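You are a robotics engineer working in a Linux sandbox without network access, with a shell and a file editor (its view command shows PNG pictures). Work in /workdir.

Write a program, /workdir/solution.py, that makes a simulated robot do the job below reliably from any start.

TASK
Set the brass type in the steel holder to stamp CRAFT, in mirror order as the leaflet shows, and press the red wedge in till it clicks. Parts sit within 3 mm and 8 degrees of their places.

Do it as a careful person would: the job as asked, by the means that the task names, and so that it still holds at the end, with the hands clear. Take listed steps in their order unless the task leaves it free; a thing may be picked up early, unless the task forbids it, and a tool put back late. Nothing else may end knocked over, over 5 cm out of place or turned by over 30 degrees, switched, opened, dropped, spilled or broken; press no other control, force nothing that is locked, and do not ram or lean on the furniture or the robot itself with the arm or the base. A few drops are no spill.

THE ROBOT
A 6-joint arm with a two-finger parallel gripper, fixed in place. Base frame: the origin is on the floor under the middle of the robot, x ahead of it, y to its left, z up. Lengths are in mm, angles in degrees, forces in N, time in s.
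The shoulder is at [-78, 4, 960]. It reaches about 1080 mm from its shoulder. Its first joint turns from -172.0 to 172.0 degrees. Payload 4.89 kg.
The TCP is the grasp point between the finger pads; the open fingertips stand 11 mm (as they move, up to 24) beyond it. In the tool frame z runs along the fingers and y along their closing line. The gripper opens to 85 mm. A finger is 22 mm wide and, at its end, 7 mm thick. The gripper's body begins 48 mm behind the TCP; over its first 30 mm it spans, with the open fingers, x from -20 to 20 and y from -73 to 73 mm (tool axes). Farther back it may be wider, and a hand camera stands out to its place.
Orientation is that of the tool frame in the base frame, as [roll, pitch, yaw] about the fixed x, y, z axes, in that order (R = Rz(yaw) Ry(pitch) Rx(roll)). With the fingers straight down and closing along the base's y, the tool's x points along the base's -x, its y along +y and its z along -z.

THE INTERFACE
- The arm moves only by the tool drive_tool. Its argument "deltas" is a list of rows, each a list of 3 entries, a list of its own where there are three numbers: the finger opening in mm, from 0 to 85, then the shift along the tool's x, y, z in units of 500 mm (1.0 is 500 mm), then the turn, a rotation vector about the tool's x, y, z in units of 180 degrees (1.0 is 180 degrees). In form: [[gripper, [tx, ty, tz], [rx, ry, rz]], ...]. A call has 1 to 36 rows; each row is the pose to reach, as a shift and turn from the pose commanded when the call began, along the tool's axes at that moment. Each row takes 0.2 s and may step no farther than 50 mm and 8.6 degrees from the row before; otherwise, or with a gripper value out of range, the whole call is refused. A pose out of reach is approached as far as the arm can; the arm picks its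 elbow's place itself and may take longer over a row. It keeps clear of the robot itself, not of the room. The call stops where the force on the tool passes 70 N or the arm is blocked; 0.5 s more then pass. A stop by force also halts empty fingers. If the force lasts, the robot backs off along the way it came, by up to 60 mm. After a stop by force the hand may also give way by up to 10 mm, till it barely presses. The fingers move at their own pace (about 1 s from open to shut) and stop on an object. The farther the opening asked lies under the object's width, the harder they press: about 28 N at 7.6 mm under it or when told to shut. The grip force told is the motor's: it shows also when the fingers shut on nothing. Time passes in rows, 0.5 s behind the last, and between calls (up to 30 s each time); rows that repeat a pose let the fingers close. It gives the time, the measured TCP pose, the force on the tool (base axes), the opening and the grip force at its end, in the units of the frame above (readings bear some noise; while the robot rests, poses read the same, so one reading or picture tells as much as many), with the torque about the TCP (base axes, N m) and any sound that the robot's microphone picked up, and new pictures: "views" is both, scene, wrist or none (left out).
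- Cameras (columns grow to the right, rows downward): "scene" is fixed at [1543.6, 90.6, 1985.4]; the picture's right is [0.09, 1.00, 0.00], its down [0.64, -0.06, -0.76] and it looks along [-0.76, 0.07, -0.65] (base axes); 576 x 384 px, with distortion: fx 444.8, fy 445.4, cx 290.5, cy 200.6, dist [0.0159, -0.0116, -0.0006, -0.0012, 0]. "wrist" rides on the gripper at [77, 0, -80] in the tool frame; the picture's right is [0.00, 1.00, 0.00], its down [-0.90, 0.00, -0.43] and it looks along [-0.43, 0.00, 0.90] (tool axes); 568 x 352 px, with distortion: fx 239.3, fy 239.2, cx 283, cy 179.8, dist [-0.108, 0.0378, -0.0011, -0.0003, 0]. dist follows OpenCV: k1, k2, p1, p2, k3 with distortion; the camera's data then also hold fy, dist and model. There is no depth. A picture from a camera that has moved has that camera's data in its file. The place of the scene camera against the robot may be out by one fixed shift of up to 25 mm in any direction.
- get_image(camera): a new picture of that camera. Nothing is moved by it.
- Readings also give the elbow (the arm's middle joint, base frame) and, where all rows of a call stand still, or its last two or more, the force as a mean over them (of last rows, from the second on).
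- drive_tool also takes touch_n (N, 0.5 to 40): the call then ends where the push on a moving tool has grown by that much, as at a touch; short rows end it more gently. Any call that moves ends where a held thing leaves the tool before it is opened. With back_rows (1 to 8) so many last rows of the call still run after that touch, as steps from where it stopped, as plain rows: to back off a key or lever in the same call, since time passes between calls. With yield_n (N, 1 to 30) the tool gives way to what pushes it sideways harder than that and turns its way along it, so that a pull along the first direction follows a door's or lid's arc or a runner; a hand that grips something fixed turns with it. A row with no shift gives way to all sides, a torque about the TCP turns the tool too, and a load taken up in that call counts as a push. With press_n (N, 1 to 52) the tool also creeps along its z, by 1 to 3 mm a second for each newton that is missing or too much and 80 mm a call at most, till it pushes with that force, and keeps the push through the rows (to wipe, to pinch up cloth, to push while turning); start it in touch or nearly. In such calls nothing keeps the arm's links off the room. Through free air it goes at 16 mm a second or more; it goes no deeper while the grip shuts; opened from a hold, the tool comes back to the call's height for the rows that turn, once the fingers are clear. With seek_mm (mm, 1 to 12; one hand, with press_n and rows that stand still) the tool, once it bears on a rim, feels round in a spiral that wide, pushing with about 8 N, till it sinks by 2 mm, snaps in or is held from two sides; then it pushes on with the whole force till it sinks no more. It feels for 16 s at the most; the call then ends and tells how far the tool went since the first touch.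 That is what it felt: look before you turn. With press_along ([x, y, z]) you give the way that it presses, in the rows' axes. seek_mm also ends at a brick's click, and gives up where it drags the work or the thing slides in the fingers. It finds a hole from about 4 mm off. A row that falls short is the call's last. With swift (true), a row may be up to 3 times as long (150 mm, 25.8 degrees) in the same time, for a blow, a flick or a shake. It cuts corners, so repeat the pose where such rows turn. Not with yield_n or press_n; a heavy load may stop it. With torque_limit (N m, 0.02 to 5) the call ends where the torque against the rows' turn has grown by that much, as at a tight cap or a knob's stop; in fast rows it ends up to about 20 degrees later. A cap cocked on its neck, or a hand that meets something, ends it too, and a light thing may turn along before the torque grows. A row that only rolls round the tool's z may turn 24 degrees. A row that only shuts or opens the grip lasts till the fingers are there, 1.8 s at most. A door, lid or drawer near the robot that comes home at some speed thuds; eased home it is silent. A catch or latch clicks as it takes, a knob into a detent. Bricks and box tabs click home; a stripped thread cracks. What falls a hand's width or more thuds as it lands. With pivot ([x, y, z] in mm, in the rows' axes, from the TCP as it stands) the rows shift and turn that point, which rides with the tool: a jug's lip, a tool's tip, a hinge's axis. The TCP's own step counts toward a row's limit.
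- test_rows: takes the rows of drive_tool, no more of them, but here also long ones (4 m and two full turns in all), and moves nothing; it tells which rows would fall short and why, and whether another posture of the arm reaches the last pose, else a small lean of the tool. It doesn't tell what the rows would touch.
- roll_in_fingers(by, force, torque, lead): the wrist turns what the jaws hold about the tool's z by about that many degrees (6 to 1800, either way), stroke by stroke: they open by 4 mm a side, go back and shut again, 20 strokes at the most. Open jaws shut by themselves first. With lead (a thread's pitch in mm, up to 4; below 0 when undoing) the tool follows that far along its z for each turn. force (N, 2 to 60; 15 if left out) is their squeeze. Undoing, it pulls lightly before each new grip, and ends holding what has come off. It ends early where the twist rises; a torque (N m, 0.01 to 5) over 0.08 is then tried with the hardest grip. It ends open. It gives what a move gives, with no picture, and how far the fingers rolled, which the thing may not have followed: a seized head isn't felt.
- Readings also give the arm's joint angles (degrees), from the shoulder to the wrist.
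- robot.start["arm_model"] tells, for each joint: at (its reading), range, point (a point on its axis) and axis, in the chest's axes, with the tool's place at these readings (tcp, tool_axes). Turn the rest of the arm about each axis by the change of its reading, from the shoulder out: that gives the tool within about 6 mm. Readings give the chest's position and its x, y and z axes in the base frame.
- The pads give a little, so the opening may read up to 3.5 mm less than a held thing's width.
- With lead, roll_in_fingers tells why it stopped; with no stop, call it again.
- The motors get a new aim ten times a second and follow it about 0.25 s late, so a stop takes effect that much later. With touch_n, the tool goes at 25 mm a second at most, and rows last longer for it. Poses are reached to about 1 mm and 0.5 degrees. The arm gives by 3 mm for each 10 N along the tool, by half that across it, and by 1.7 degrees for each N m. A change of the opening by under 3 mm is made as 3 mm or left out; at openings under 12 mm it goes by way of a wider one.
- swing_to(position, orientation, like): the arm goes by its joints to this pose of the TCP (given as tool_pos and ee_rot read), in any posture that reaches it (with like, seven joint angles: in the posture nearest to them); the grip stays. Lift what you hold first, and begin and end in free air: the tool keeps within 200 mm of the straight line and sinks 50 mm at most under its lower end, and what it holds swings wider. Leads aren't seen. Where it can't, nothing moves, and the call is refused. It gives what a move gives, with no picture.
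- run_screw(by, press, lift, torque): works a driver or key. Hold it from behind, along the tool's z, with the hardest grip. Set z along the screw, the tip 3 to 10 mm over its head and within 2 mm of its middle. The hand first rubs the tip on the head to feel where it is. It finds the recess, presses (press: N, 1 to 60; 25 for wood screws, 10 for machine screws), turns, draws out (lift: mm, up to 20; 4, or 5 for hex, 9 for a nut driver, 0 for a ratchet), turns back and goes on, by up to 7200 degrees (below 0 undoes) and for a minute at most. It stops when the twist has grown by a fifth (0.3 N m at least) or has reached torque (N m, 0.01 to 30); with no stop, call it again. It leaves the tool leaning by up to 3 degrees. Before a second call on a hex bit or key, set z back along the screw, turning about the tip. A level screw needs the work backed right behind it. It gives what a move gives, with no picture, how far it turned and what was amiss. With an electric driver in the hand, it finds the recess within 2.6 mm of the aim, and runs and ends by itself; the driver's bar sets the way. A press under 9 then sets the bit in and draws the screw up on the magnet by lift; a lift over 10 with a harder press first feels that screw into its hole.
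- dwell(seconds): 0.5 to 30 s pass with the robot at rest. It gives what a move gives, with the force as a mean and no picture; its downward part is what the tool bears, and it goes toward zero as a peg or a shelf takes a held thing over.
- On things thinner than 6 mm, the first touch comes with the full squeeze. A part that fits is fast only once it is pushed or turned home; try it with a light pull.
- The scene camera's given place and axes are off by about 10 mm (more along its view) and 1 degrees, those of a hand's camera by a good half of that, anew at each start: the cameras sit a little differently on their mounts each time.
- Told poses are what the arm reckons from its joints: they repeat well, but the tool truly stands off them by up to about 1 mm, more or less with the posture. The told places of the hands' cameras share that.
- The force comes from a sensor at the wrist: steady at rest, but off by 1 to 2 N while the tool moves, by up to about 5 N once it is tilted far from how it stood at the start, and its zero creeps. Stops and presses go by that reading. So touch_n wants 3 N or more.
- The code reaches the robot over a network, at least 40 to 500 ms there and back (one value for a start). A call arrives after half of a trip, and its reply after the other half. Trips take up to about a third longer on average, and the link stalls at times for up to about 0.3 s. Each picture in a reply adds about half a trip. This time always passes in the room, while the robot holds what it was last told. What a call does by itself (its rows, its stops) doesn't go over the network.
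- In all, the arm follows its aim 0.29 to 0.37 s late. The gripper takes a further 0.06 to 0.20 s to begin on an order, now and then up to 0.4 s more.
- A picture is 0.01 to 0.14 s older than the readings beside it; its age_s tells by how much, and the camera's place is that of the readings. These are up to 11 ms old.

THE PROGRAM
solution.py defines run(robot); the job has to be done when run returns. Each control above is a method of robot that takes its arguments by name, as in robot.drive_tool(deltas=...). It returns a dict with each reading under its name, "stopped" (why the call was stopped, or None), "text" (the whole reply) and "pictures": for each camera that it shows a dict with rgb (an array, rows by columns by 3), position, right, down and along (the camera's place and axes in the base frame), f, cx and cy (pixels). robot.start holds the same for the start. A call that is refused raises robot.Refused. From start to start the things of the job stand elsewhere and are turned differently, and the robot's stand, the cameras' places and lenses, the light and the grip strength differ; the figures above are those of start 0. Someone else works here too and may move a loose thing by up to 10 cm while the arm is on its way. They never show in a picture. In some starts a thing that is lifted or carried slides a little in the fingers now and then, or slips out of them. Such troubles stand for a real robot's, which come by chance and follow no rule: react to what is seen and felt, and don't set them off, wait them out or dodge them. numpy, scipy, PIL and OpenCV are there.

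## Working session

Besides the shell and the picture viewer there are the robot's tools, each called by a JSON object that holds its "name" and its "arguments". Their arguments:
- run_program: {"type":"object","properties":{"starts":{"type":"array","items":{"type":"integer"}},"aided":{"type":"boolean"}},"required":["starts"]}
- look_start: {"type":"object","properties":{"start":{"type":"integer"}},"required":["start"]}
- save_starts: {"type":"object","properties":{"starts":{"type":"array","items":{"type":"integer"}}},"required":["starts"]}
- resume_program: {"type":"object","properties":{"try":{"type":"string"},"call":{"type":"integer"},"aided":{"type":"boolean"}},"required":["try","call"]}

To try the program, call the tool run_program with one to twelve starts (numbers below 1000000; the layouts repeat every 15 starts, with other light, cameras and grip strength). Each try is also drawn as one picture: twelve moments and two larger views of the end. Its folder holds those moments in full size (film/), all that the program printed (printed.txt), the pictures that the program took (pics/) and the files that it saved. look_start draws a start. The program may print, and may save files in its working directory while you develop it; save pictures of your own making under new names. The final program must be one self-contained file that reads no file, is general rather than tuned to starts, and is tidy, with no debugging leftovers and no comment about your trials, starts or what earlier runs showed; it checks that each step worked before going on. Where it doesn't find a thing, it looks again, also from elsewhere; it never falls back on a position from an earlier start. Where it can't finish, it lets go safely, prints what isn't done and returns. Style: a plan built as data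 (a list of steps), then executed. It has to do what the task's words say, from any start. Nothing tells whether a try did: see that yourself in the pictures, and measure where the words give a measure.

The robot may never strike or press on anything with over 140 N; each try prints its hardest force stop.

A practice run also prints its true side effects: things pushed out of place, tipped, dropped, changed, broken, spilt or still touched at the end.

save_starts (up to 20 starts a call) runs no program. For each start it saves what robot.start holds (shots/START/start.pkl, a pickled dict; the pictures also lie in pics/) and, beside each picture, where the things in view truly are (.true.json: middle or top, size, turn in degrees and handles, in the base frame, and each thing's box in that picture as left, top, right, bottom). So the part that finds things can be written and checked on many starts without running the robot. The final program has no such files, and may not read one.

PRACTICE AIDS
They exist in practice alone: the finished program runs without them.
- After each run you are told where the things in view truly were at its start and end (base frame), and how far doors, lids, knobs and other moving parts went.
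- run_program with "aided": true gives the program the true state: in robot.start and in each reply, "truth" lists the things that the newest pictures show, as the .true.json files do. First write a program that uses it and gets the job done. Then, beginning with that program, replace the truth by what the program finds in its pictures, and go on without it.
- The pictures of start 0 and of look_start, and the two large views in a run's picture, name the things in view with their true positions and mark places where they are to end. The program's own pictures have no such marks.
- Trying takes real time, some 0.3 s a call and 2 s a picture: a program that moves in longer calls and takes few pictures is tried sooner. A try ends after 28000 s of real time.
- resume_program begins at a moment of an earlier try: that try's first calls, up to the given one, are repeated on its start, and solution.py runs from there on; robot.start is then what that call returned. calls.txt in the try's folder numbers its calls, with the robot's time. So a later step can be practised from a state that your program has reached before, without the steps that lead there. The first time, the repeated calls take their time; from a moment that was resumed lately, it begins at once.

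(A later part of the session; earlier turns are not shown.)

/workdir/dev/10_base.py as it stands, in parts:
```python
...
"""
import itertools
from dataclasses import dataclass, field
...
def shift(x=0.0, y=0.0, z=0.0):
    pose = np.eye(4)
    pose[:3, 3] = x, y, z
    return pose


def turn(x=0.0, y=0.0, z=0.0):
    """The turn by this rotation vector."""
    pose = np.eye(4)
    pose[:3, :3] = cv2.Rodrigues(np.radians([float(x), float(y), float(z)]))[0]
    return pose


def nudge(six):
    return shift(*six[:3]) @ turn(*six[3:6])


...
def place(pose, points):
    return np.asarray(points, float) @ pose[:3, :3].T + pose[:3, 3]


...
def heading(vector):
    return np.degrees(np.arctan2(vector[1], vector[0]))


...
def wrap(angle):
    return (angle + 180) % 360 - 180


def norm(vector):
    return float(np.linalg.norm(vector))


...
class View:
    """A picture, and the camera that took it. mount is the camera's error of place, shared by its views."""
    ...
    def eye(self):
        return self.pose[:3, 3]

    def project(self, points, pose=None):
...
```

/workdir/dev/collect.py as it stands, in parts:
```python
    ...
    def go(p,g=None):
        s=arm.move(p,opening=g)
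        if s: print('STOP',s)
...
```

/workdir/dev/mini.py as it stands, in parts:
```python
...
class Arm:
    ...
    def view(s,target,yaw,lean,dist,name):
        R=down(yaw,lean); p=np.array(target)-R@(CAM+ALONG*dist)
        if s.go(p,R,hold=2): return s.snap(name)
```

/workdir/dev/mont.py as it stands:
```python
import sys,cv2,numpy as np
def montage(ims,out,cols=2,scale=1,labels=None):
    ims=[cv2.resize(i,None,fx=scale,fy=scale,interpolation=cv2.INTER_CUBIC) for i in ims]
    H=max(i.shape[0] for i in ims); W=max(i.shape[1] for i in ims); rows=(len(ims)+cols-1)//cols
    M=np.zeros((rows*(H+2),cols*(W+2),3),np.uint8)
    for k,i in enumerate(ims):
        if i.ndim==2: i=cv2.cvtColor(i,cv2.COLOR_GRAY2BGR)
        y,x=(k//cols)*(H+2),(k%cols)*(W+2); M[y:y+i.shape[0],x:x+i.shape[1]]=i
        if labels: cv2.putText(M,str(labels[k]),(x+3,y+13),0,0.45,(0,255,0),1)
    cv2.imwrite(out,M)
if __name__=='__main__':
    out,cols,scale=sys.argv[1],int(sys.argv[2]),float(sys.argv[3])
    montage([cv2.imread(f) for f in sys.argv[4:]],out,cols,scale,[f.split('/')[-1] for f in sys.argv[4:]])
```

```bash
cd /workdir && cat > dev/20_letters.py <<'EOF'


def sample(image, pixels):
    pixels = np.asarray(pixels, np.float32)
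    flat = pixels.reshape(-1, pixels.shape[-2], 2)
    values = cv2.remap(image, flat[..., 0], flat[..., 1], cv2.INTER_LINEAR, borderMode=cv2.BORDER_REPLICATE)
    return values.reshape(pixels.shape[:-1] + image.shape[2:])


def inside(view, pixels, margin=2):
    rows, columns = view.rgb.shape[:2]
    u, v = pixels[..., 0], pixels[..., 1]
    return (u > margin) & (v > margin) & (u < columns - 1 - margin) & (v < rows - 1 - margin)


class Grid:
    """A level square of cells round a middle; rows follow y and columns follow x."""

    def __init__(self, middle, half, cell):
        self.low, self.cell = np.asarray(middle[:2], float) - half, cell
        self.count = int(2 * half / cell) + 1

    def points(self, height):
        x, y = np.meshgrid(*(low + self.cell * np.arange(self.count) for low in self.low))
        return np.stack([x, y, np.full_like(x, height)], -1)

    def index(self, points):
        return (np.asarray(points)[..., :2] - self.low) / self.cell

    def point(self, row, column, height):
        return np.r_[self.low + self.cell * np.array([column, row]), height]

    def plan(self, view, image, height):
        """The image as seen from straight above, and the cells that it covers."""
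        points = self.points(height)
        pixels = view.project(points)
        covered = inside(view, pixels) & ((points - view.eye) @ view.pose[:3, 2] > 20)
        return sample(image, pixels), covered


def fit_pose(misfit, pose, slack, steps=12):
    """Moves a pose to where the misfit is least. slack is how far each of its six freedoms may go."""
    slack = np.asarray(slack, float)
    free = np.flatnonzero(slack)

    def moved(values):
        six = np.zeros(6)
        six[free] = values
        return pose @ nudge(six)

    def residuals(values):
        return np.r_[misfit(moved(values)), values / slack[free]]

    values, damping = np.zeros(len(free)), 1e-3
    now = residuals(values)
    for _ in range(steps):
        slopes = np.array([residuals(values + 0.1 * unit) - residuals(values - 0.1 * unit)
                           for unit in np.eye(len(free))]).T / 0.2
        curvature = slopes.T @ slopes
        for _ in range(6):
            step = -np.linalg.solve(curvature + damping * np.diag(np.diag(curvature)), slopes.T @ now)
            then = residuals(values + step)
            if then @ then < now @ now:
                values, now, damping = values + step, then, damping / 3
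                break
            damping = damping * 8 + 0.01
        else:
            break
        if np.abs(step).max() < 0.02:
            break
    return moved(values)


# ---------------------------------------------------------------- the type

WORD = "CRAFT"
TYPE_BODY, TYPE_HEIGHT, STROKE = 22.0, 23.0, 3.2
TYPE_WIDTH = {"C": 17.6, "R": 19.0, "A": 20.4, "F": 13.1, "T": 16.2, "E": 14.0, "G": 22.0, "J": 12.0}
# The middle lines of the mirrored glyphs. The spare sorts are known too, so as not to be mistaken.
STROKES = {
    "C": [[(-6.4, 4.5), (-3.0, 7.0), (-0.1, 7.45), (2.65, 6.6), (4.75, 4.5), (5.9, 1.6),
           (5.9, -1.6), (4.75, -4.5), (2.65, -6.6), (-0.1, -7.45), (-3.0, -7.0), (-6.4, -4.5)]],
    "R": [[(6.6, -9.0), (6.6, 7.4), (-1.9, 7.4), (-4.6, 6.4), (-6.1, 4.4), (-6.1, 2.2), (-4.9, 0.5),
           (-2.6, -0.7), (6.6, -0.7)], [(0.1, -0.5), (-8.0, -8.7)]],
    "A": [[(-8.2, -8.8), (0.0, 7.4), (8.2, -8.8)], [(-5.1, -3.35), (5.1, -3.35)]],
    "F": [[(3.7, -9.0), (3.7, 7.4), (-5.3, 7.4)], [(3.7, 0.2), (-3.9, 0.2)]],
    "T": [[(-6.8, 7.4), (6.8, 7.4)], [(0.0, 7.4), (0.0, -9.0)]],
    "E": [[(-6.0, 7.4), (4.4, 7.4), (4.4, -7.4), (-6.0, -7.4)], [(4.4, 0.2), (-4.2, 0.2)]],
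    "G": [[(-7.0, 5.1), (-2.3, 7.3), (1.6, 7.3), (5.4, 5.8), (8.1, 2.3), (8.1, -2.1), (5.6, -5.6), (1.9, -7.3),
           (-2.1, -7.4), (-5.6, -5.9), (-8.0, -3.3), (-8.0, -0.4), (-0.2, -0.4)]],
    "J": [[(-3.2, 9.0), (-3.2, -4.7), (-1.9, -7.0), (0.2, -7.5), (2.2, -6.2), (3.2, -2.5)]],
}
FACE = shift(z=TYPE_HEIGHT / 2)
GLYPH_GRID = Grid((0, 0), 16, 0.1)


@functools.lru_cache(maxsize=None)
def glyph(letter, blur):
    """The glyph on GLYPH_GRID, blurred by so many mm."""
    image = np.zeros((GLYPH_GRID.count, GLYPH_GRID.count), np.float32)
    for stroke in map(np.array, STROKES[letter]):
        for a, b in zip(stroke[:-1], stroke[1:]):
            side = np.array([a[1] - b[1], b[0] - a[0]]) * STROKE / 2 / norm(b - a)
            bar = GLYPH_GRID.index([a + side, b + side, b - side, a - side])
            cv2.fillConvexPoly(image, np.round(bar).astype(np.int32), 1.0)
        for column, row in np.round(GLYPH_GRID.index(stroke)[1:-1]).astype(int).tolist():
            cv2.circle(image, (column, row), int(STROKE / 2 / GLYPH_GRID.cell), 1.0, -1)
    return cv2.GaussianBlur(image, (0, 0), blur / GLYPH_GRID.cell)


def standard(values):
    values = values - values.mean()
    return values / (norm(values) + 1e-6)


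def shine(view):
    return np.sqrt(view.rgb[..., :2].mean(-1) + 4)


def glyph_misfit(view, letter, pose):
    """A function of the sort's pose: how the picture differs from the glyph, as a vector of length 0 to 2."""
    half = np.array([TYPE_WIDTH[letter], TYPE_BODY]) / 2 - 1.0
    x, y = np.meshgrid(*(np.linspace(-h, h, int(3.5 * h)) for h in half))
    points = np.c_[x.ravel(), y.ravel(), np.zeros(x.size)]
    blur = round(0.8 * norm(pose[:3, 3] - view.eye) / view.focal[0], 1)
    expected = standard(sample(glyph(letter, max(blur, 0.3)), GLYPH_GRID.index(points)))
    image, camera = shine(view), view.pose
    return lambda at: standard(sample(image, view.project(place(at @ FACE, points), camera))) - expected


def fit_letter(views, letter, pose, slack=(9, 9, 0, 0, 0, 30)):
    """The sort's pose that fits its glyph best, and the correlation there."""
    misfits = [glyph_misfit(view, letter, pose) for view in views]
    pose = fit_pose(lambda at: 60 * np.concatenate([misfit(at) for misfit in misfits]), pose, slack)
    return pose, 1 - np.mean([norm(misfit(pose)) ** 2 for misfit in misfits]) / 2


@functools.lru_cache(maxsize=None)
def glyph_bank(blur):
    """Every glyph at every ten degrees on a patch of 1 mm cells: names, patterns and faces."""
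    patch = Grid((0, 0), 14, 1.0).points(0).reshape(-1, 3)
    names, patterns, faces = [], [], []
    for letter, yaw in itertools.product(STROKES, range(0, 360, 10)):
        local = place(turn(z=-yaw), patch)
        face = (np.abs(local[:, :2]) < np.array([TYPE_WIDTH[letter], TYPE_BODY]) / 2 - 0.6).all(1)
        pattern = np.zeros(len(patch))
        pattern[face] = standard(sample(glyph(letter, blur), GLYPH_GRID.index(local[face])))
        names.append((letter, yaw))
        patterns.append(pattern)
        faces.append(face)
    return names, np.float32(patterns).T, np.float32(faces).T


def find_letters(view, height, middle=None, half=None, least=0.72):
    """The glyphs that face up at about this height, as (letter, pose, correlation), best first."""
    drop = view.eye[2] - height
    if middle is None:
        middle, half = view.eye + 0.2 * drop * view.pose[:3, 2], 1.1 * drop
    grid = Grid(middle, half, 1.0)
    image, covered = grid.plan(view, shine(view), height)
    gold = grid.plan(view, (view.rgb[..., 1] - view.rgb[..., 2]) / (view.rgb[..., 1] + 12), height)[0]
    brightest, darkest = (morph(image, np.ones((13, 13))) for morph in (cv2.dilate, cv2.erode))
    stroke = (image - cv2.morphologyEx(image, cv2.MORPH_OPEN, np.ones((7, 7))) > 0.18 * image) & (gold > 0.15)
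    likely = (darkest < 0.72 * brightest) & (cv2.blur(np.float32(stroke), (17, 17)) > 0.12)
    likely &= cv2.erode(np.uint8(covered), np.ones((19, 19))) > 0
    rows, columns = np.nonzero(likely[14:-14, 14:-14])
    if not len(rows):
        return []
    names, patterns, faces = glyph_bank(round(0.6 + 0.5 * drop / view.focal[0], 1))
    windows = np.lib.stride_tricks.sliding_window_view(image - image.mean(), (29, 29))
    scores = []
    for first in range(0, len(rows), 4000):
        patches = windows[rows[first:first + 4000], columns[first:first + 4000]].reshape(-1, 29 * 29)
        spread = patches ** 2 @ faces - (patches @ faces) ** 2 / faces.sum(0)
        scores.append(patches @ patterns / np.sqrt(np.maximum(spread, 1.0)))
    scores = np.concatenate(scores)
    best, found = scores.max(1), []
    while best.max() > least - 0.15 and len(found) < 20:
        k = best.argmax()
        near = np.hypot(rows - rows[k], columns - columns[k])
        rivals = np.flatnonzero(near < 4)
        fits = []
        for letter in STROKES:
            own = [i for i, name in enumerate(names) if name[0] == letter]
            table = scores[np.ix_(rivals, own)]
            if table.max() > best[k] - 0.12:
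                i, j = np.unravel_index(table.argmax(), table.shape)
                point = grid.point(rows[rivals[i]] + 14, columns[rivals[i]] + 14, height - TYPE_HEIGHT / 2)
                fits.append((letter, *fit_letter([view], letter, shift(*point) @ turn(z=names[own[j]][1]))))
        found.append(max(fits, key=lambda fit: fit[2]))
        best[near < 11] = 0
    return sorted((fit for fit in found if fit[2] > least), key=lambda fit: -fit[2])
EOF
sed -i 's/^import itertools/import functools\nimport itertools/' dev/10_base.py
cat > dev/t_let.py <<'EOF'
import pickle,sys,time
sys.path.insert(0,'/workdir/dev')
from mont import montage
for f in ('10_base','20_letters'): exec(open(f'/workdir/dev/{f}.py').read())
mounts=pickle.load(open('/workdir/data/learn.pkl','rb'))[1]
allf={}
for s in range(15):
    start,L=pickle.load(open(f'/workdir/data/{s}.pkl','rb')); t0=time.time(); good={'survey':[],'near':[]}; bad=[]; T={}; seen={}
    for i,(name,o,rep) in enumerate(L):
        for t in o['truth']: T[t['name']]=t
        if name=='survey' and i>=6: continue
        v=View(o['pictures']['wrist'],mounts[s]); F=find_letters(v,763,least=.6); allf[s,i]=F
        for c,P,sc in F:
            t=T.get('letter %s type'%c.lower())
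            ok=t and norm(P[:2,3]-t['centre'][:2])<(8 if c in WORD else 20) and abs(wrap(heading(P[:3,0])-t['yaw']))<10
            if ok:
                if c in WORD:
                    good['survey' if name=='survey' else 'near'].append(sc)
                    if name=='survey': seen.setdefault(c,[]).append(sc)
            else: bad.append((round(float(sc),2),name[:3],c,min((round(norm(P[:2,3]-t['centre'][:2])),t['name'][:8]) for t in T.values())))
    print(s,round(time.time()-t0),{c:(len(x),round(float(max(x)),2)) for c,x in sorted(seen.items())},'near',len(good['near']),np.percentile(good['near'],[0,10,50]).round(2),'bad',len(bad),sorted(bad)[::-1][:3])
EOF
python3 dev/t_let.py
```

```text
0 11 {'A': (4, 0.98), 'C': (5, 0.97), 'F': (3, 0.98), 'R': (4, 0.95), 'T': (4, 0.93)} near 36 [0.8  0.89 0.92] bad 171 [(0.92, 'sur', 'T', (120, 'leaflet')), (0.92, 'sur', 'J', (86, 'leaflet')), (0.91, 'sur', 'J', (98, 'leaflet'))]
1 10 {'A': (6, 0.97), 'C': (4, 0.96), 'F': (4, 0.95), 'R': (5, 0.93), 'T': (4, 0.98)} near 33 [0.77 0.86 0.93] bad 193 [(0.92, 'sur', 'T', (132, 'leaflet')), (0.92, 'sur', 'T', (117, 'leaflet')), (0.92, 'sur', 'J', (168, 'cracked '))]
2 11 {'A': (4, 0.93), 'C': (3, 0.99), 'F': (3, 0.96), 'R': (6, 0.95), 'T': (5, 0.97)} near 25 [0.65 0.83 0.94] bad 197 [(0.93, 'sur', 'T', (127, 'leaflet')), (0.92, 'sur', 'T', (141, 'leaflet')), (0.92, 'sur', 'J', (197, 'letter a'))]
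3 10 {'A': (6, 0.94), 'C': (3, 0.93), 'F': (3, 0.97), 'R': (4, 0.97), 'T': (1, 0.91)} near 39 [0.76 0.84 0.92] bad 167 [(0.92, 'sur', 'T', (131, 'leaflet')), (0.92, 'sur', 'T', (118, 'leaflet')), (0.92, 'sur', 'J', (201, 'leaflet'))]
4 10 {'A': (3, 0.98), 'C': (3, 0.91), 'F': (4, 0.98), 'R': (4, 0.93), 'T': (4, 0.96)} near 31 [0.75 0.78 0.92] bad 181 [(0.92, 'sur', 'T', (112, 'leaflet')), (0.92, 'sur', 'J', (52, 'leaflet')), (0.91, 'sur', 'J', (202, 'leaflet'))]
5 9 {'A': (6, 0.96), 'C': (5, 0.91), 'F': (1, 0.95), 'R': (4, 0.96), 'T': (4, 0.97)} near 33 [0.84 0.86 0.92] bad 174 [(0.93, 'sur', 'T', (131, 'leaflet')), (0.92, 'sur', 'T', (117, 'leaflet')), (0.92, 'sur', 'J', (162, 'letter c'))]
6 12 {'A': (2, 0.97), 'C': (4, 0.98), 'F': (4, 0.97), 'R': (4, 0.98), 'T': (5, 0.98)} near 48 [0.66 0.88 0.95] bad 198 [(0.92, 'sur', 'T', (133, 'leaflet')), (0.92, 'sur', 'T', (118, 'leaflet')), (0.92, 'sur', 'J', (109, 'leaflet'))]
7 11 {'A': (4, 0.96), 'C': (4, 0.98), 'F': (6, 0.98), 'R': (3, 0.98), 'T': (6, 0.97)} near 29 [0.77 0.87 0.98] bad 167 [(0.92, 'sur', 'T', (124, 'leaflet')), (0.92, 'sur', 'J', (14, 'leaflet')), (0.92, 'sur', 'J', (2, 'leaflet'))]
8 11 {'A': (4, 0.97), 'C': (5, 0.95), 'F': (4, 0.97), 'R': (4, 0.95), 'T': (5, 0.97)} near 33 [0.63 0.84 0.94] bad 184 [(0.92, 'sur', 'J', (64, 'leaflet')), (0.92, 'sur', 'J', (55, 'leaflet')), (0.91, 'sur', 'T', (77, 'leaflet'))]
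9 12 {'C': (2, 0.97), 'F': (5, 0.98), 'R': (3, 0.97), 'T': (1, 0.97)} near 36 [0.82 0.85 0.92] bad 196 [(0.92, 'sur', 'T', (129, 'leaflet')), (0.92, 'sur', 'J', (203, 'leaflet')), (0.92, 'sur', 'J', (107, 'leaflet'))]
10 11 {'A': (4, 0.98), 'C': (4, 0.92), 'F': (2, 0.94), 'R': (2, 0.96), 'T': (5, 0.97)} near 30 [0.85 0.87 0.93] bad 186 [(0.92, 'sur', 'J', (204, 'leaflet')), (0.92, 'sur', 'J', (59, 'leaflet')), (0.92, 'sur', 'J', (49, 'leaflet'))]
11 11 {'A': (2, 0.95), 'C': (5, 0.88), 'F': (2, 0.98), 'R': (4, 0.98), 'T': (4, 0.98)} near 36 [0.84 0.85 0.95] bad 165 [(0.92, 'sur', 'J', (5, 'leaflet')), (0.91, 'sur', 'J', (36, 'leaflet')), (0.88, 'sur', 'T', (179, 'leaflet'))]
12 13 {'A': (3, 0.96), 'C': (3, 0.98), 'F': (5, 0.98), 'R': (5, 0.98), 'T': (5, 0.97)} near 37 [0.67 0.85 0.95] bad 179 [(0.92, 'sur', 'T', (130, 'leaflet')), (0.92, 'sur', 'T', (116, 'leaflet')), (0.92, 'sur', 'J', (96, 'leaflet'))]
13 11 {'A': (4, 0.97), 'C': (5, 0.93), 'F': (5, 0.97), 'R': (4, 0.98), 'T': (5, 0.95)} near 34 [0.83 0.88 0.92] bad 186 [(0.93, 'sur', 'T', (135, 'leaflet')), (0.92, 'sur', 'T', (120, 'leaflet')), (0.91, 'sur', 'T', (78, 'leaflet'))]
14 14 {'A': (4, 0.97), 'C': (4, 0.92), 'F': (5, 0.98), 'R': (6, 0.97), 'T': (5, 0.97)} near 48 [0.76 0.85 0.93] bad 190 [(0.92, 'sur', 'T', (128, 'leaflet')), (0.92, 'sur', 'J', (70, 'leaflet')), (0.92, 'sur', 'J', (59, 'leaflet'))]
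```

```bash
cd /workdir && ls && ls dev runs && cat dev/10_base.py
```

```text
data
dev
pics
runs
shots
solution.py
start0
dev:
10_base.py
20_letters.py
collect.py
learn.py
mini.py
mont.py
strokes.py
t_let.py
v0.py

runs:
002_start0
003_start0
004_start13
005_start1
005_start2
005_start3
006_start0
006_start10
006_start11
006_start12
006_start13
006_start14
006_start4
006_start5
006_start6
006_start7
006_start8
006_start9
"""Set the type CRAFT in the steel holder, mirrored, and lock it with the red wedge.

Lengths are in mm, angles in degrees, forces in N. A pose is a 4 x 4 matrix in the base frame.
"""
import functools
import itertools
from dataclasses import dataclass, field

import cv2
import numpy as np
from scipy import ndimage
from scipy.optimize import least_squares
from scipy.spatial.transform import Rotation

UP = np.array([0.0, 0.0, 1.0])


class Trouble(Exception):
    """A step did not work."""


# ---------------------------------------------------------------- poses

def shift(x=0.0, y=0.0, z=0.0):
    pose = np.eye(4)
    pose[:3, 3] = x, y, z
    return pose


def turn(x=0.0, y=0.0, z=0.0):
    """The turn by this rotation vector."""
    pose = np.eye(4)
    pose[:3, :3] = cv2.Rodrigues(np.radians([float(x), float(y), float(z)]))[0]
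    return pose


def nudge(six):
    return shift(*six[:3]) @ turn(*six[3:6])


def inverse(pose):
    return np.linalg.inv(pose)


def place(pose, points):
    return np.asarray(points, float) @ pose[:3, :3].T + pose[:3, 3]


def rotvec(pose):
    return Rotation.from_matrix(pose[:3, :3]).as_rotvec(degrees=True)


def heading(vector):
    return np.degrees(np.arctan2(vector[1], vector[0]))


def bearing(angle):
    return np.array([np.cos(np.radians(angle)), np.sin(np.radians(angle)), 0.0])


def wrap(angle):
    return (angle + 180) % 360 - 180


def norm(vector):
    return float(np.linalg.norm(vector))


def tilt(pose):
    """The angle between the pose's z and the vertical."""
    return np.degrees(np.arccos(np.clip(pose[2, 2], -1, 1)))


def hanging(yaw, lean=0.0):
    """Fingers down with the camera's side towards yaw; a lean above 0 raises the camera."""
    return turn(z=yaw) @ turn(x=180) @ turn(y=lean)


def yaw_and_swing(pose):
    """Splits a tool's orientation into a yaw and a swing about the tool's own x and y."""
    x, y, z, w = Rotation.from_matrix((pose @ turn(x=180))[:3, :3]).as_quat()
    yaw = np.degrees(2 * np.arctan2(z, w))
    return yaw, rotvec(inverse(hanging(yaw)) @ pose)


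def corners(low, high):
    return np.array(list(itertools.product(*zip(low, high))), float)


# ---------------------------------------------------------------- the arm

OPEN = 85.0
PAD = 11.0              # half the width of a finger
ROW_MM, ROW_DEG, CALL_ROWS = 45.0, 8.0, 21


def fingertip(gap):
    """How far the fingertips stand beyond the TCP."""
    return float(np.interp(gap, [0, 22, 40, 60, OPEN], [24, 23.6, 22.2, 18.5, 11]))


def tool_pose(reply):
    pose = shift(*reply["tool_pos"])
    pose[:3, :3] = Rotation.from_euler("xyz", reply["ee_rot"], degrees=True).as_matrix()
    return pose


class Arm:
    """Straight moves in the base frame, and what the joints allow."""

    def __init__(self, robot):
        self.robot = robot
        self.reply = robot.start
        self.aim = tool_pose(robot.start)
        self.opening = OPEN
        self.sounds = []
        model = robot.start["arm_model"]
        points = np.array(model["point"]) + robot.start["chest position"]
        tcp = np.array(model["tcp"]) + robot.start["chest position"]
        side, fingers = np.array(model["axis"][1]), np.array(model["axis"][6])
        wrist = points[6] + fingers * ((points[5] - points[6]) @ fingers)
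        self.foot = points[0]
        self.upper = norm(np.cross(points[3] - points[1], side))
        self.fore = norm(np.cross(points[4] - points[3], side))
        self.offset = (wrist - self.foot) @ side
        self.link = norm(wrist - points[5])
        self.hand = norm(tcp - wrist)

    @property
    def pose(self):
        return tool_pose(self.reply)

    @property
    def gap(self):
        return self.reply["finger_gap"]

    def outward(self, point):
        """The bearing and the distance of a point from the first joint's axis."""
        ray = np.asarray(point)[:2] - self.foot[:2]
        return heading(ray), norm(ray)

    def posture(self, pose):
        """Base, elbow, wrist and roll angles at a pose, and the middles of the wrist's housings."""
        fingers = pose[:3, 2]
        wrist = pose[:3, 3] - self.hand * fingers
        azimuth, radius = self.outward(wrist)
        base = azimuth - np.degrees(np.arcsin(min(1.0, self.offset / radius)))
        side = bearing(base + 90)
        link = np.cross(fingers, side)
        link /= norm(link)
        knuckle = wrist - self.link * link
        span = norm(knuckle - self.offset * side - self.foot)
        bend = (span ** 2 - self.upper ** 2 - self.fore ** 2) / (2 * self.upper * self.fore)
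        elbow = np.degrees(np.arccos(np.clip(bend, -1, 1)))
        roll = np.degrees(np.arctan2(link @ pose[:3, 1], -link @ pose[:3, 0]))
        swivel = np.degrees(np.arccos(np.clip(fingers @ side, -1, 1)))
        return base, elbow, swivel, roll, np.array([wrist, knuckle, knuckle - self.offset * side])

    def reaches(self, pose, least_bend=14.0):
        base, elbow, swivel, roll, _ = self.posture(pose)
        return abs(base) < 160 and least_bend <= elbow < 150 and 22 < swivel < 150 and abs(roll) < 170

    def within_reach(self, pose, least_bend):
        """The pose, drawn in towards the base as far as the elbow needs."""
        step = shift(*(-2 * bearing(self.outward(pose[:3, 3])[0])))
        for _ in range(200):
            if self.posture(pose)[1] >= least_bend:
                break
            pose = step @ pose
        return pose

    def line(self, start, goal, stride=ROW_MM):
        """Poses from start to goal, turning the way round that the last joint allows."""
        (yaw0, swing0), (yaw1, swing1) = yaw_and_swing(start), yaw_and_swing(goal)
        (base0, bend0, _, roll0, _), (base1, bend1, _, roll1, _) = self.posture(start), self.posture(goal)
        expected = (base1 - base0) - (roll1 - roll0)
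        spin = expected + wrap(yaw1 - yaw0 - expected)
        way = goal[:3, 3] - start[:3, 3]
        count = int(max(1, np.ceil(norm(way) / stride), np.ceil((abs(spin) + norm(swing1 - swing0)) / ROW_DEG)))
        poses = []
        for part in np.arange(1, count + 1) / count:
            pose = (shift(*(start[:3, 3] + part * way)) @ hanging(yaw0 + part * spin)
                    @ turn(*(swing0 + part * (swing1 - swing0))))
            poses.append(self.within_reach(pose, min(bend0, bend1, 25.0) - 3))
        return poses

    def follow(self, poses, opening=None, **options):
        """Drives through the poses. Returns why the arm stopped short, or None."""
        if opening is not None:
            self.opening = float(np.clip(opening, 0, OPEN))
        rows, last = [], self.aim
        for pose in poses:
            step = inverse(last) @ pose
            count = int(max(1, np.ceil(norm(step[:3, 3]) / (ROW_MM + 3))))
            rows += [last @ nudge(np.r_[step[:3, 3], rotvec(step)] * k / count) for k in range(1, count + 1)]
            last = pose
        for first in range(0, len(rows), CALL_ROWS):
            stop = self._call(rows[first:first + CALL_ROWS], options)
            if stop:
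                return stop
        return None

    def _call(self, rows, options):
        steps = [inverse(self.aim) @ row for row in rows]
        deltas = [[self.opening, (step[:3, 3] / 500).tolist(), (rotvec(step) / 180).tolist()] for step in steps]
        self.reply = self.robot.drive_tool(deltas=deltas, **options)
        if self.reply.get("heard"):
            self.sounds.append(str(self.reply["heard"]))
        stop = self.reply["stopped"] or ("out of reach" if "out of reach" in self.reply["text"] else None)
        if not stop:
            self.aim = rows[-1]
        elif "row's line" in stop and norm(rotvec(steps[-1])) < 0.01:
            way = rows[-1][:3, 3] - self.aim[:3, 3]
            got = (self.pose[:3, 3] - self.aim[:3, 3]) @ way / max(way @ way, 1e-9)
            self.aim = shift(*(way * got)) @ self.aim
        else:
            self.aim = self.pose
        return stop

    def move(self, goal, stride=ROW_MM, opening=None, **options):
        poses = self.line(self.aim, goal, stride)
        return self.follow(poses + poses[-1:], opening, **options)

    def slide(self, way, stride=ROW_MM, **options):
        """Shifts the tool by a vector of the base frame."""
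        count = int(max(1, np.ceil(norm(way) / stride)))
        return self.follow([shift(*(way * k / count)) @ self.aim for k in range(1, count + 1)], **options)

    def feel(self, way, force=4.0, stride=1.0):
        """Creeps along a vector. Returns whether something was touched."""
        stop = self.slide(way, stride, touch_n=force)
        return bool(stop) and "force" in stop

    def grip(self, opening):
        self.follow([self.aim] * 2, opening)
        return self.gap


# ---------------------------------------------------------------- pictures

class View:
    """A picture, and the camera that took it. mount is the camera's error of place, shared by its views."""

    def __init__(self, picture, mount=None, tool=None, gap=OPEN):
        self.rgb = np.asarray(picture["rgb"])[..., :3].astype(np.float32)
        self.told = shift(*picture["position"])
        axes = np.array([picture["right"], picture["down"], picture["along"]]).T
        self.told[:3, :3] = Rotation.from_matrix(axes).as_matrix()
        self.focal = np.array([picture["f"], picture.get("fy", picture["f"])], float)
        self.centre = np.array([picture["cx"], picture["cy"]], float)
        self.dist = np.array(picture.get("dist", np.zeros(5)), float)
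        self.mount = np.zeros(6) if mount is None else mount
        self.tool, self.gap = tool, gap

    @property
    def pose(self):
        return self.told @ nudge(self.mount)

    @property
    def eye(self):
        return self.pose[:3, 3]

    def project(self, points, pose=None):
        pose = self.pose if pose is None else pose
        local = (np.asarray(points, float) - pose[:3, 3]) @ pose[:3, :3]
        flat = local[..., :2] / np.maximum(local[..., 2:], 1e-3)
        x, y = np.clip(flat[..., 0], -9, 9), np.clip(flat[..., 1], -9, 9)
        k1, k2, p1, p2, k3 = self.dist
        r2 = np.minimum(x * x + y * y, 3.0)
        radial = 1 + r2 * (k1 + r2 * (k2 + r2 * k3))
        bent = np.stack([x * radial + 2 * p1 * x * y + p2 * (r2 + 2 * x * x),
                         y * radial + 2 * p2 * x * y + p1 * (r2 + 2 * y * y)], -1)
        return bent * self.focal + self.centre

    def ground(self, pixels, height):
        """The points at this height that the pixels show."""
        flat = (np.asarray(pixels, float).reshape(-1, 1, 2) - self.centre) / self.focal
        flat = cv2.undistortPoints(flat, np.eye(3), self.dist).reshape(-1, 2)
        rays = np.c_[flat, np.ones(len(flat))] @ self.pose[:3, :3].T
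        return self.eye + rays * ((height - self.eye[2]) / np.minimum(rays[:, 2:], -1e-3))
```

```bash
cd /workdir && cat dev/20_letters.py dev/t_let.py dev/collect.py dev/mont.py
```

```text
def sample(image, pixels):
    pixels = np.asarray(pixels, np.float32)
    flat = pixels.reshape(-1, pixels.shape[-2], 2)
    values = cv2.remap(image, flat[..., 0], flat[..., 1], cv2.INTER_LINEAR, borderMode=cv2.BORDER_REPLICATE)
    return values.reshape(pixels.shape[:-1] + image.shape[2:])


def inside(view, pixels, margin=2):
    rows, columns = view.rgb.shape[:2]
    u, v = pixels[..., 0], pixels[..., 1]
    return (u > margin) & (v > margin) & (u < columns - 1 - margin) & (v < rows - 1 - margin)


class Grid:
    """A level square of cells round a middle; rows follow y and columns follow x."""

    def __init__(self, middle, half, cell):
        self.low, self.cell = np.asarray(middle[:2], float) - half, cell
        self.count = int(2 * half / cell) + 1

    def points(self, height):
        x, y = np.meshgrid(*(low + self.cell * np.arange(self.count) for low in self.low))
        return np.stack([x, y, np.full_like(x, height)], -1)

    def index(self, points):
        return (np.asarray(points)[..., :2] - self.low) / self.cell

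    def point(self, row, column, height):
        return np.r_[self.low + self.cell * np.array([column, row]), height]

    def plan(self, view, image, height):
        """The image as seen from straight above, and the cells that it covers."""
        points = self.points(height)
        pixels = view.project(points)
        covered = inside(view, pixels) & ((points - view.eye) @ view.pose[:3, 2] > 20)
        return sample(image, pixels), covered


def fit_pose(misfit, pose, slack, steps=12):
    """Moves a pose to where the misfit is least. slack is how far each of its six freedoms may go."""
    slack = np.asarray(slack, float)
    free = np.flatnonzero(slack)

    def moved(values):
        six = np.zeros(6)
        six[free] = values
        return pose @ nudge(six)

    def residuals(values):
        return np.r_[misfit(moved(values)), values / slack[free]]

    values, damping = np.zeros(len(free)), 1e-3
    now = residuals(values)
    for _ in range(steps):
        slopes = np.array([residuals(values + 0.1 * unit) - residuals(values - 0.1 * unit)
                           for unit in np.eye(len(free))]).T / 0.2
        curvature = slopes.T @ slopes
        for _ in range(6):
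            step = -np.linalg.solve(curvature + damping * np.diag(np.diag(curvature)), slopes.T @ now)
            then = residuals(values + step)
            if then @ then < now @ now:
                values, now, damping = values + step, then, damping / 3
                break
            damping = damping * 8 + 0.01
        else:
            break
        if np.abs(step).max() < 0.02:
            break
    return moved(values)


# ---------------------------------------------------------------- the type

WORD = "CRAFT"
TYPE_BODY, TYPE_HEIGHT, STROKE = 22.0, 23.0, 3.2
TYPE_WIDTH = {"C": 17.6, "R": 19.0, "A": 20.4, "F": 13.1, "T": 16.2, "E": 14.0, "G": 22.0, "J": 12.0}
# The middle lines of the mirrored glyphs. The spare sorts are known too, so as not to be mistaken.
STROKES = {
    "C": [[(-6.4, 4.5), (-3.0, 7.0), (-0.1, 7.45), (2.65, 6.6), (4.75, 4.5), (5.9, 1.6),
           (5.9, -1.6), (4.75, -4.5), (2.65, -6.6), (-0.1, -7.45), (-3.0, -7.0), (-6.4, -4.5)]],
    "R": [[(6.6, -9.0), (6.6, 7.4), (-1.9, 7.4), (-4.6, 6.4), (-6.1, 4.4), (-6.1, 2.2), (-4.9, 0.5),
           (-2.6, -0.7), (6.6, -0.7)], [(0.1, -0.5), (-8.0, -8.7)]],
    "A": [[(-8.2, -8.8), (0.0, 7.4), (8.2, -8.8)], [(-5.1, -3.35), (5.1, -3.35)]],
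    "F": [[(3.7, -9.0), (3.7, 7.4), (-5.3, 7.4)], [(3.7, 0.2), (-3.9, 0.2)]],
    "T": [[(-6.8, 7.4), (6.8, 7.4)], [(0.0, 7.4), (0.0, -9.0)]],
    "E": [[(-6.0, 7.4), (4.4, 7.4), (4.4, -7.4), (-6.0, -7.4)], [(4.4, 0.2), (-4.2, 0.2)]],
    "G": [[(-7.0, 5.1), (-2.3, 7.3), (1.6, 7.3), (5.4, 5.8), (8.1, 2.3), (8.1, -2.1), (5.6, -5.6), (1.9, -7.3),
           (-2.1, -7.4), (-5.6, -5.9), (-8.0, -3.3), (-8.0, -0.4), (-0.2, -0.4)]],
    "J": [[(-3.2, 9.0), (-3.2, -4.7), (-1.9, -7.0), (0.2, -7.5), (2.2, -6.2), (3.2, -2.5)]],
}
FACE = shift(z=TYPE_HEIGHT / 2)
GLYPH_GRID = Grid((0, 0), 16, 0.1)


@functools.lru_cache(maxsize=None)
def glyph(letter, blur):
    """The glyph on GLYPH_GRID, blurred by so many mm."""
    image = np.zeros((GLYPH_GRID.count, GLYPH_GRID.count), np.float32)
    for stroke in map(np.array, STROKES[letter]):
        for a, b in zip(stroke[:-1], stroke[1:]):
            side = np.array([a[1] - b[1], b[0] - a[0]]) * STROKE / 2 / norm(b - a)
            bar = GLYPH_GRID.index([a + side, b + side, b - side, a - side])
            cv2.fillConvexPoly(image, np.round(bar).astype(np.int32), 1.0)
        for column, row in np.round(GLYPH_GRID.index(stroke)[1:-1]).astype(int).tolist():
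            cv2.circle(image, (column, row), int(STROKE / 2 / GLYPH_GRID.cell), 1.0, -1)
    return cv2.GaussianBlur(image, (0, 0), blur / GLYPH_GRID.cell)


def standard(values):
    values = values - values.mean()
    return values / (norm(values) + 1e-6)


def shine(view):
    return np.sqrt(view.rgb[..., :2].mean(-1) + 4)


def glyph_misfit(view, letter, pose):
    """A function of the sort's pose: how the picture differs from the glyph, as a vector of length 0 to 2."""
    half = np.array([TYPE_WIDTH[letter], TYPE_BODY]) / 2 - 1.0
    x, y = np.meshgrid(*(np.linspace(-h, h, int(3.5 * h)) for h in half))
    points = np.c_[x.ravel(), y.ravel(), np.zeros(x.size)]
    blur = round(0.8 * norm(pose[:3, 3] - view.eye) / view.focal[0], 1)
    expected = standard(sample(glyph(letter, max(blur, 0.3)), GLYPH_GRID.index(points)))
    image, camera = shine(view), view.pose
    return lambda at: standard(sample(image, view.project(place(at @ FACE, points), camera))) - expected


def fit_letter(views, letter, pose, slack=(9, 9, 0, 0, 0, 30)):
    """The sort's pose that fits its glyph best, and the correlation there."""
    misfits = [glyph_misfit(view, letter, pose) for view in views]
    pose = fit_pose(lambda at: 60 * np.concatenate([misfit(at) for misfit in misfits]), pose, slack)
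    return pose, 1 - np.mean([norm(misfit(pose)) ** 2 for misfit in misfits]) / 2


@functools.lru_cache(maxsize=None)
def glyph_bank(blur):
    """Every glyph at every ten degrees on a patch of 1 mm cells: names, patterns and faces."""
    patch = Grid((0, 0), 14, 1.0).points(0).reshape(-1, 3)
    names, patterns, faces = [], [], []
    for letter, yaw in itertools.product(STROKES, range(0, 360, 10)):
        local = place(turn(z=-yaw), patch)
        face = (np.abs(local[:, :2]) < np.array([TYPE_WIDTH[letter], TYPE_BODY]) / 2 - 0.6).all(1)
        pattern = np.zeros(len(patch))
        pattern[face] = standard(sample(glyph(letter, blur), GLYPH_GRID.index(local[face])))
        names.append((letter, yaw))
        patterns.append(pattern)
        faces.append(face)
    return names, np.float32(patterns).T, np.float32(faces).T


def find_letters(view, height, middle=None, half=None, least=0.72):
    """The glyphs that face up at about this height, as (letter, pose, correlation), best first."""
    drop = view.eye[2] - height
    if middle is None:
        middle, half = view.eye + 0.2 * drop * view.pose[:3, 2], 1.1 * drop
    grid = Grid(middle, half, 1.0)
    image, covered = grid.plan(view, shine(view), height)
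    gold = grid.plan(view, (view.rgb[..., 1] - view.rgb[..., 2]) / (view.rgb[..., 1] + 12), height)[0]
    brightest, darkest = (morph(image, np.ones((13, 13))) for morph in (cv2.dilate, cv2.erode))
    stroke = (image - cv2.morphologyEx(image, cv2.MORPH_OPEN, np.ones((7, 7))) > 0.18 * image) & (gold > 0.15)
    likely = (darkest < 0.72 * brightest) & (cv2.blur(np.float32(stroke), (17, 17)) > 0.12)
    likely &= cv2.erode(np.uint8(covered), np.ones((19, 19))) > 0
    rows, columns = np.nonzero(likely[14:-14, 14:-14])
    if not len(rows):
        return []
    names, patterns, faces = glyph_bank(round(0.6 + 0.5 * drop / view.focal[0], 1))
    windows = np.lib.stride_tricks.sliding_window_view(image - image.mean(), (29, 29))
    scores = []
    for first in range(0, len(rows), 4000):
        patches = windows[rows[first:first + 4000], columns[first:first + 4000]].reshape(-1, 29 * 29)
        spread = patches ** 2 @ faces - (patches @ faces) ** 2 / faces.sum(0)
        scores.append(patches @ patterns / np.sqrt(np.maximum(spread, 1.0)))
    scores = np.concatenate(scores)
    best, found = scores.max(1), []
    while best.max() > least - 0.15 and len(found) < 20:
        k = best.argmax()
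        near = np.hypot(rows - rows[k], columns - columns[k])
        rivals = np.flatnonzero(near < 4)
        fits = []
        for letter in STROKES:
            own = [i for i, name in enumerate(names) if name[0] == letter]
            table = scores[np.ix_(rivals, own)]
            if table.max() > best[k] - 0.12:
                i, j = np.unravel_index(table.argmax(), table.shape)
                point = grid.point(rows[rivals[i]] + 14, columns[rivals[i]] + 14, height - TYPE_HEIGHT / 2)
                fits.append((letter, *fit_letter([view], letter, shift(*point) @ turn(z=names[own[j]][1]))))
        found.append(max(fits, key=lambda fit: fit[2]))
        best[near < 11] = 0
    return sorted((fit for fit in found if fit[2] > least), key=lambda fit: -fit[2])
import pickle,sys,time
sys.path.insert(0,'/workdir/dev')
from mont import montage
for f in ('10_base','20_letters'): exec(open(f'/workdir/dev/{f}.py').read())
mounts=pickle.load(open('/workdir/data/learn.pkl','rb'))[1]
allf={}
for s in range(15):
    start,L=pickle.load(open(f'/workdir/data/{s}.pkl','rb')); t0=time.time(); good={'survey':[],'near':[]}; bad=[]; T={}; seen={}
    for i,(name,o,rep) in enumerate(L):
        for t in o['truth']: T[t['name']]=t
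        if name=='survey' and i>=6: continue
        v=View(o['pictures']['wrist'],mounts[s]); F=find_letters(v,763,least=.6); allf[s,i]=F
        for c,P,sc in F:
            t=T.get('letter %s type'%c.lower())
            ok=t and norm(P[:2,3]-t['centre'][:2])<(8 if c in WORD else 20) and abs(wrap(heading(P[:3,0])-t['yaw']))<10
            if ok:
                if c in WORD:
                    good['survey' if name=='survey' else 'near'].append(sc)
                    if name=='survey': seen.setdefault(c,[]).append(sc)
            else: bad.append((round(float(sc),2),name[:3],c,min((round(norm(P[:2,3]-t['centre'][:2])),t['name'][:8]) for t in T.values())))
    print(s,round(time.time()-t0),{c:(len(x),round(float(max(x)),2)) for c,x in sorted(seen.items())},'near',len(good['near']),np.percentile(good['near'],[0,10,50]).round(2),'bad',len(bad),sorted(bad)[::-1][:3])

import pickle
def run(robot):
    arm=Arm(robot); log=[]
    lens=inverse(arm.pose)@View(robot.start['pictures']['wrist']).told
    T={t['name']:t for t in robot.start['truth']}
    def snap(name):
        o=robot.get_image(camera='wrist'); log.append((name,o,arm.reply))
        for t in o['truth']: T[t['name']]=t
        q=arm.reply['joint angles']; P=arm.posture(arm.pose)
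    def go(p,g=None):
        s=arm.move(p,opening=g)
        if s: print('STOP',s)
    def look(name,target,yaw,lean,dist,off=0):
        for dy in (0,25,-25):
            R=hanging(yaw+dy,lean); cam=R@lens
            ray=(cam@turn(x=off))[:3,2]
            p=shift(*(np.array(target)-ray*dist-cam[:3,3]))@R
            p=arm.within_reach(p,22)
            if arm.reaches(p): break
        else: print('skip',name); return
        z=max(arm.aim[2,3],p[2,3],830)
        if arm.aim[2,3]<825: go(arm.within_reach(shift(z=830-arm.aim[2,3])@arm.aim,20))
        if p[2,3]<825: go(arm.within_reach(shift(z=830-p[2,3])@p,20))
        go(p); snap(name)
    names=['letter %s type'%c for c in 'craft']
    A=np.mean([T[n]['centre'] for n in names+['locking wedge']],0); az,r=arm.outward(A)
    go(arm.aim,0)
    for side in (1,-1):
        for k in (-1,0,1):
            p=arm.foot+bearing(az)*min(r,740)+bearing(az+90)*(130*k*side-40*side); p[2]=1000
            for b in (0,1):
                go(arm.within_reach(shift(*(p+bearing(az+90)*60*side*(b-.5)))@hanging(az+90*side,10),25)); snap('survey')
    go(arm.aim,OPEN)
    n=min(names,key=lambda n:abs(arm.outward(T[n]['centre'])[1]-680)); c=np.array(T[n]['centre'])+[0,0,11]; az=arm.outward(c)[0]
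    for yaw,lean,d,off in ((-135,0,150,0),(-45,20,150,0),(45,0,150,0),(135,20,150,0),(90,-15,200,20),(0,0,220,15),(-90,-15,200,20)):
        look('calib',c,az+180+yaw,lean,d,off)
    h=T['type holder']; c=np.array(h['centre'])+[0,0,12]
    for k in range(4): look('holder',c,h['yaw']+90*k,0,190 if k%2 else 175,12)
    for n in names:
        c=np.array(T[n]['centre'])+[0,0,11]; look(n,c,arm.outward(c)[0]+180,0,170,10)
    w=T['locking wedge']; c=np.array(w['centre']); az=arm.outward(c)[0]
    look('wedge',c,az+180,0,170,10)
    s=min((90,-90),key=lambda s:abs(wrap(w['yaw']+s-az-180)))
    look('wedge',c,w['yaw']+s,-15,130,0)
    look('wedge',c,w['yaw']+s,-25,110,-8)
    pickle.dump((robot.start,log),open('log.pkl','wb'))
import sys,cv2,numpy as np
def montage(ims,out,cols=2,scale=1,labels=None):
    ims=[cv2.resize(i,None,fx=scale,fy=scale,interpolation=cv2.INTER_CUBIC) for i in ims]
    H=max(i.shape[0] for i in ims); W=max(i.shape[1] for i in ims); rows=(len(ims)+cols-1)//cols
    M=np.zeros((rows*(H+2),cols*(W+2),3),np.uint8)
    for k,i in enumerate(ims):
        if i.ndim==2: i=cv2.cvtColor(i,cv2.COLOR_GRAY2BGR)
        y,x=(k//cols)*(H+2),(k%cols)*(W+2); M[y:y+i.shape[0],x:x+i.shape[1]]=i
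        if labels: cv2.putText(M,str(labels[k]),(x+3,y+13),0,0.45,(0,255,0),1)
    cv2.imwrite(out,M)
if __name__=='__main__':
    out,cols,scale=sys.argv[1],int(sys.argv[2]),float(sys.argv[3])
    montage([cv2.imread(f) for f in sys.argv[4:]],out,cols,scale,[f.split('/')[-1] for f in sys.argv[4:]])
```

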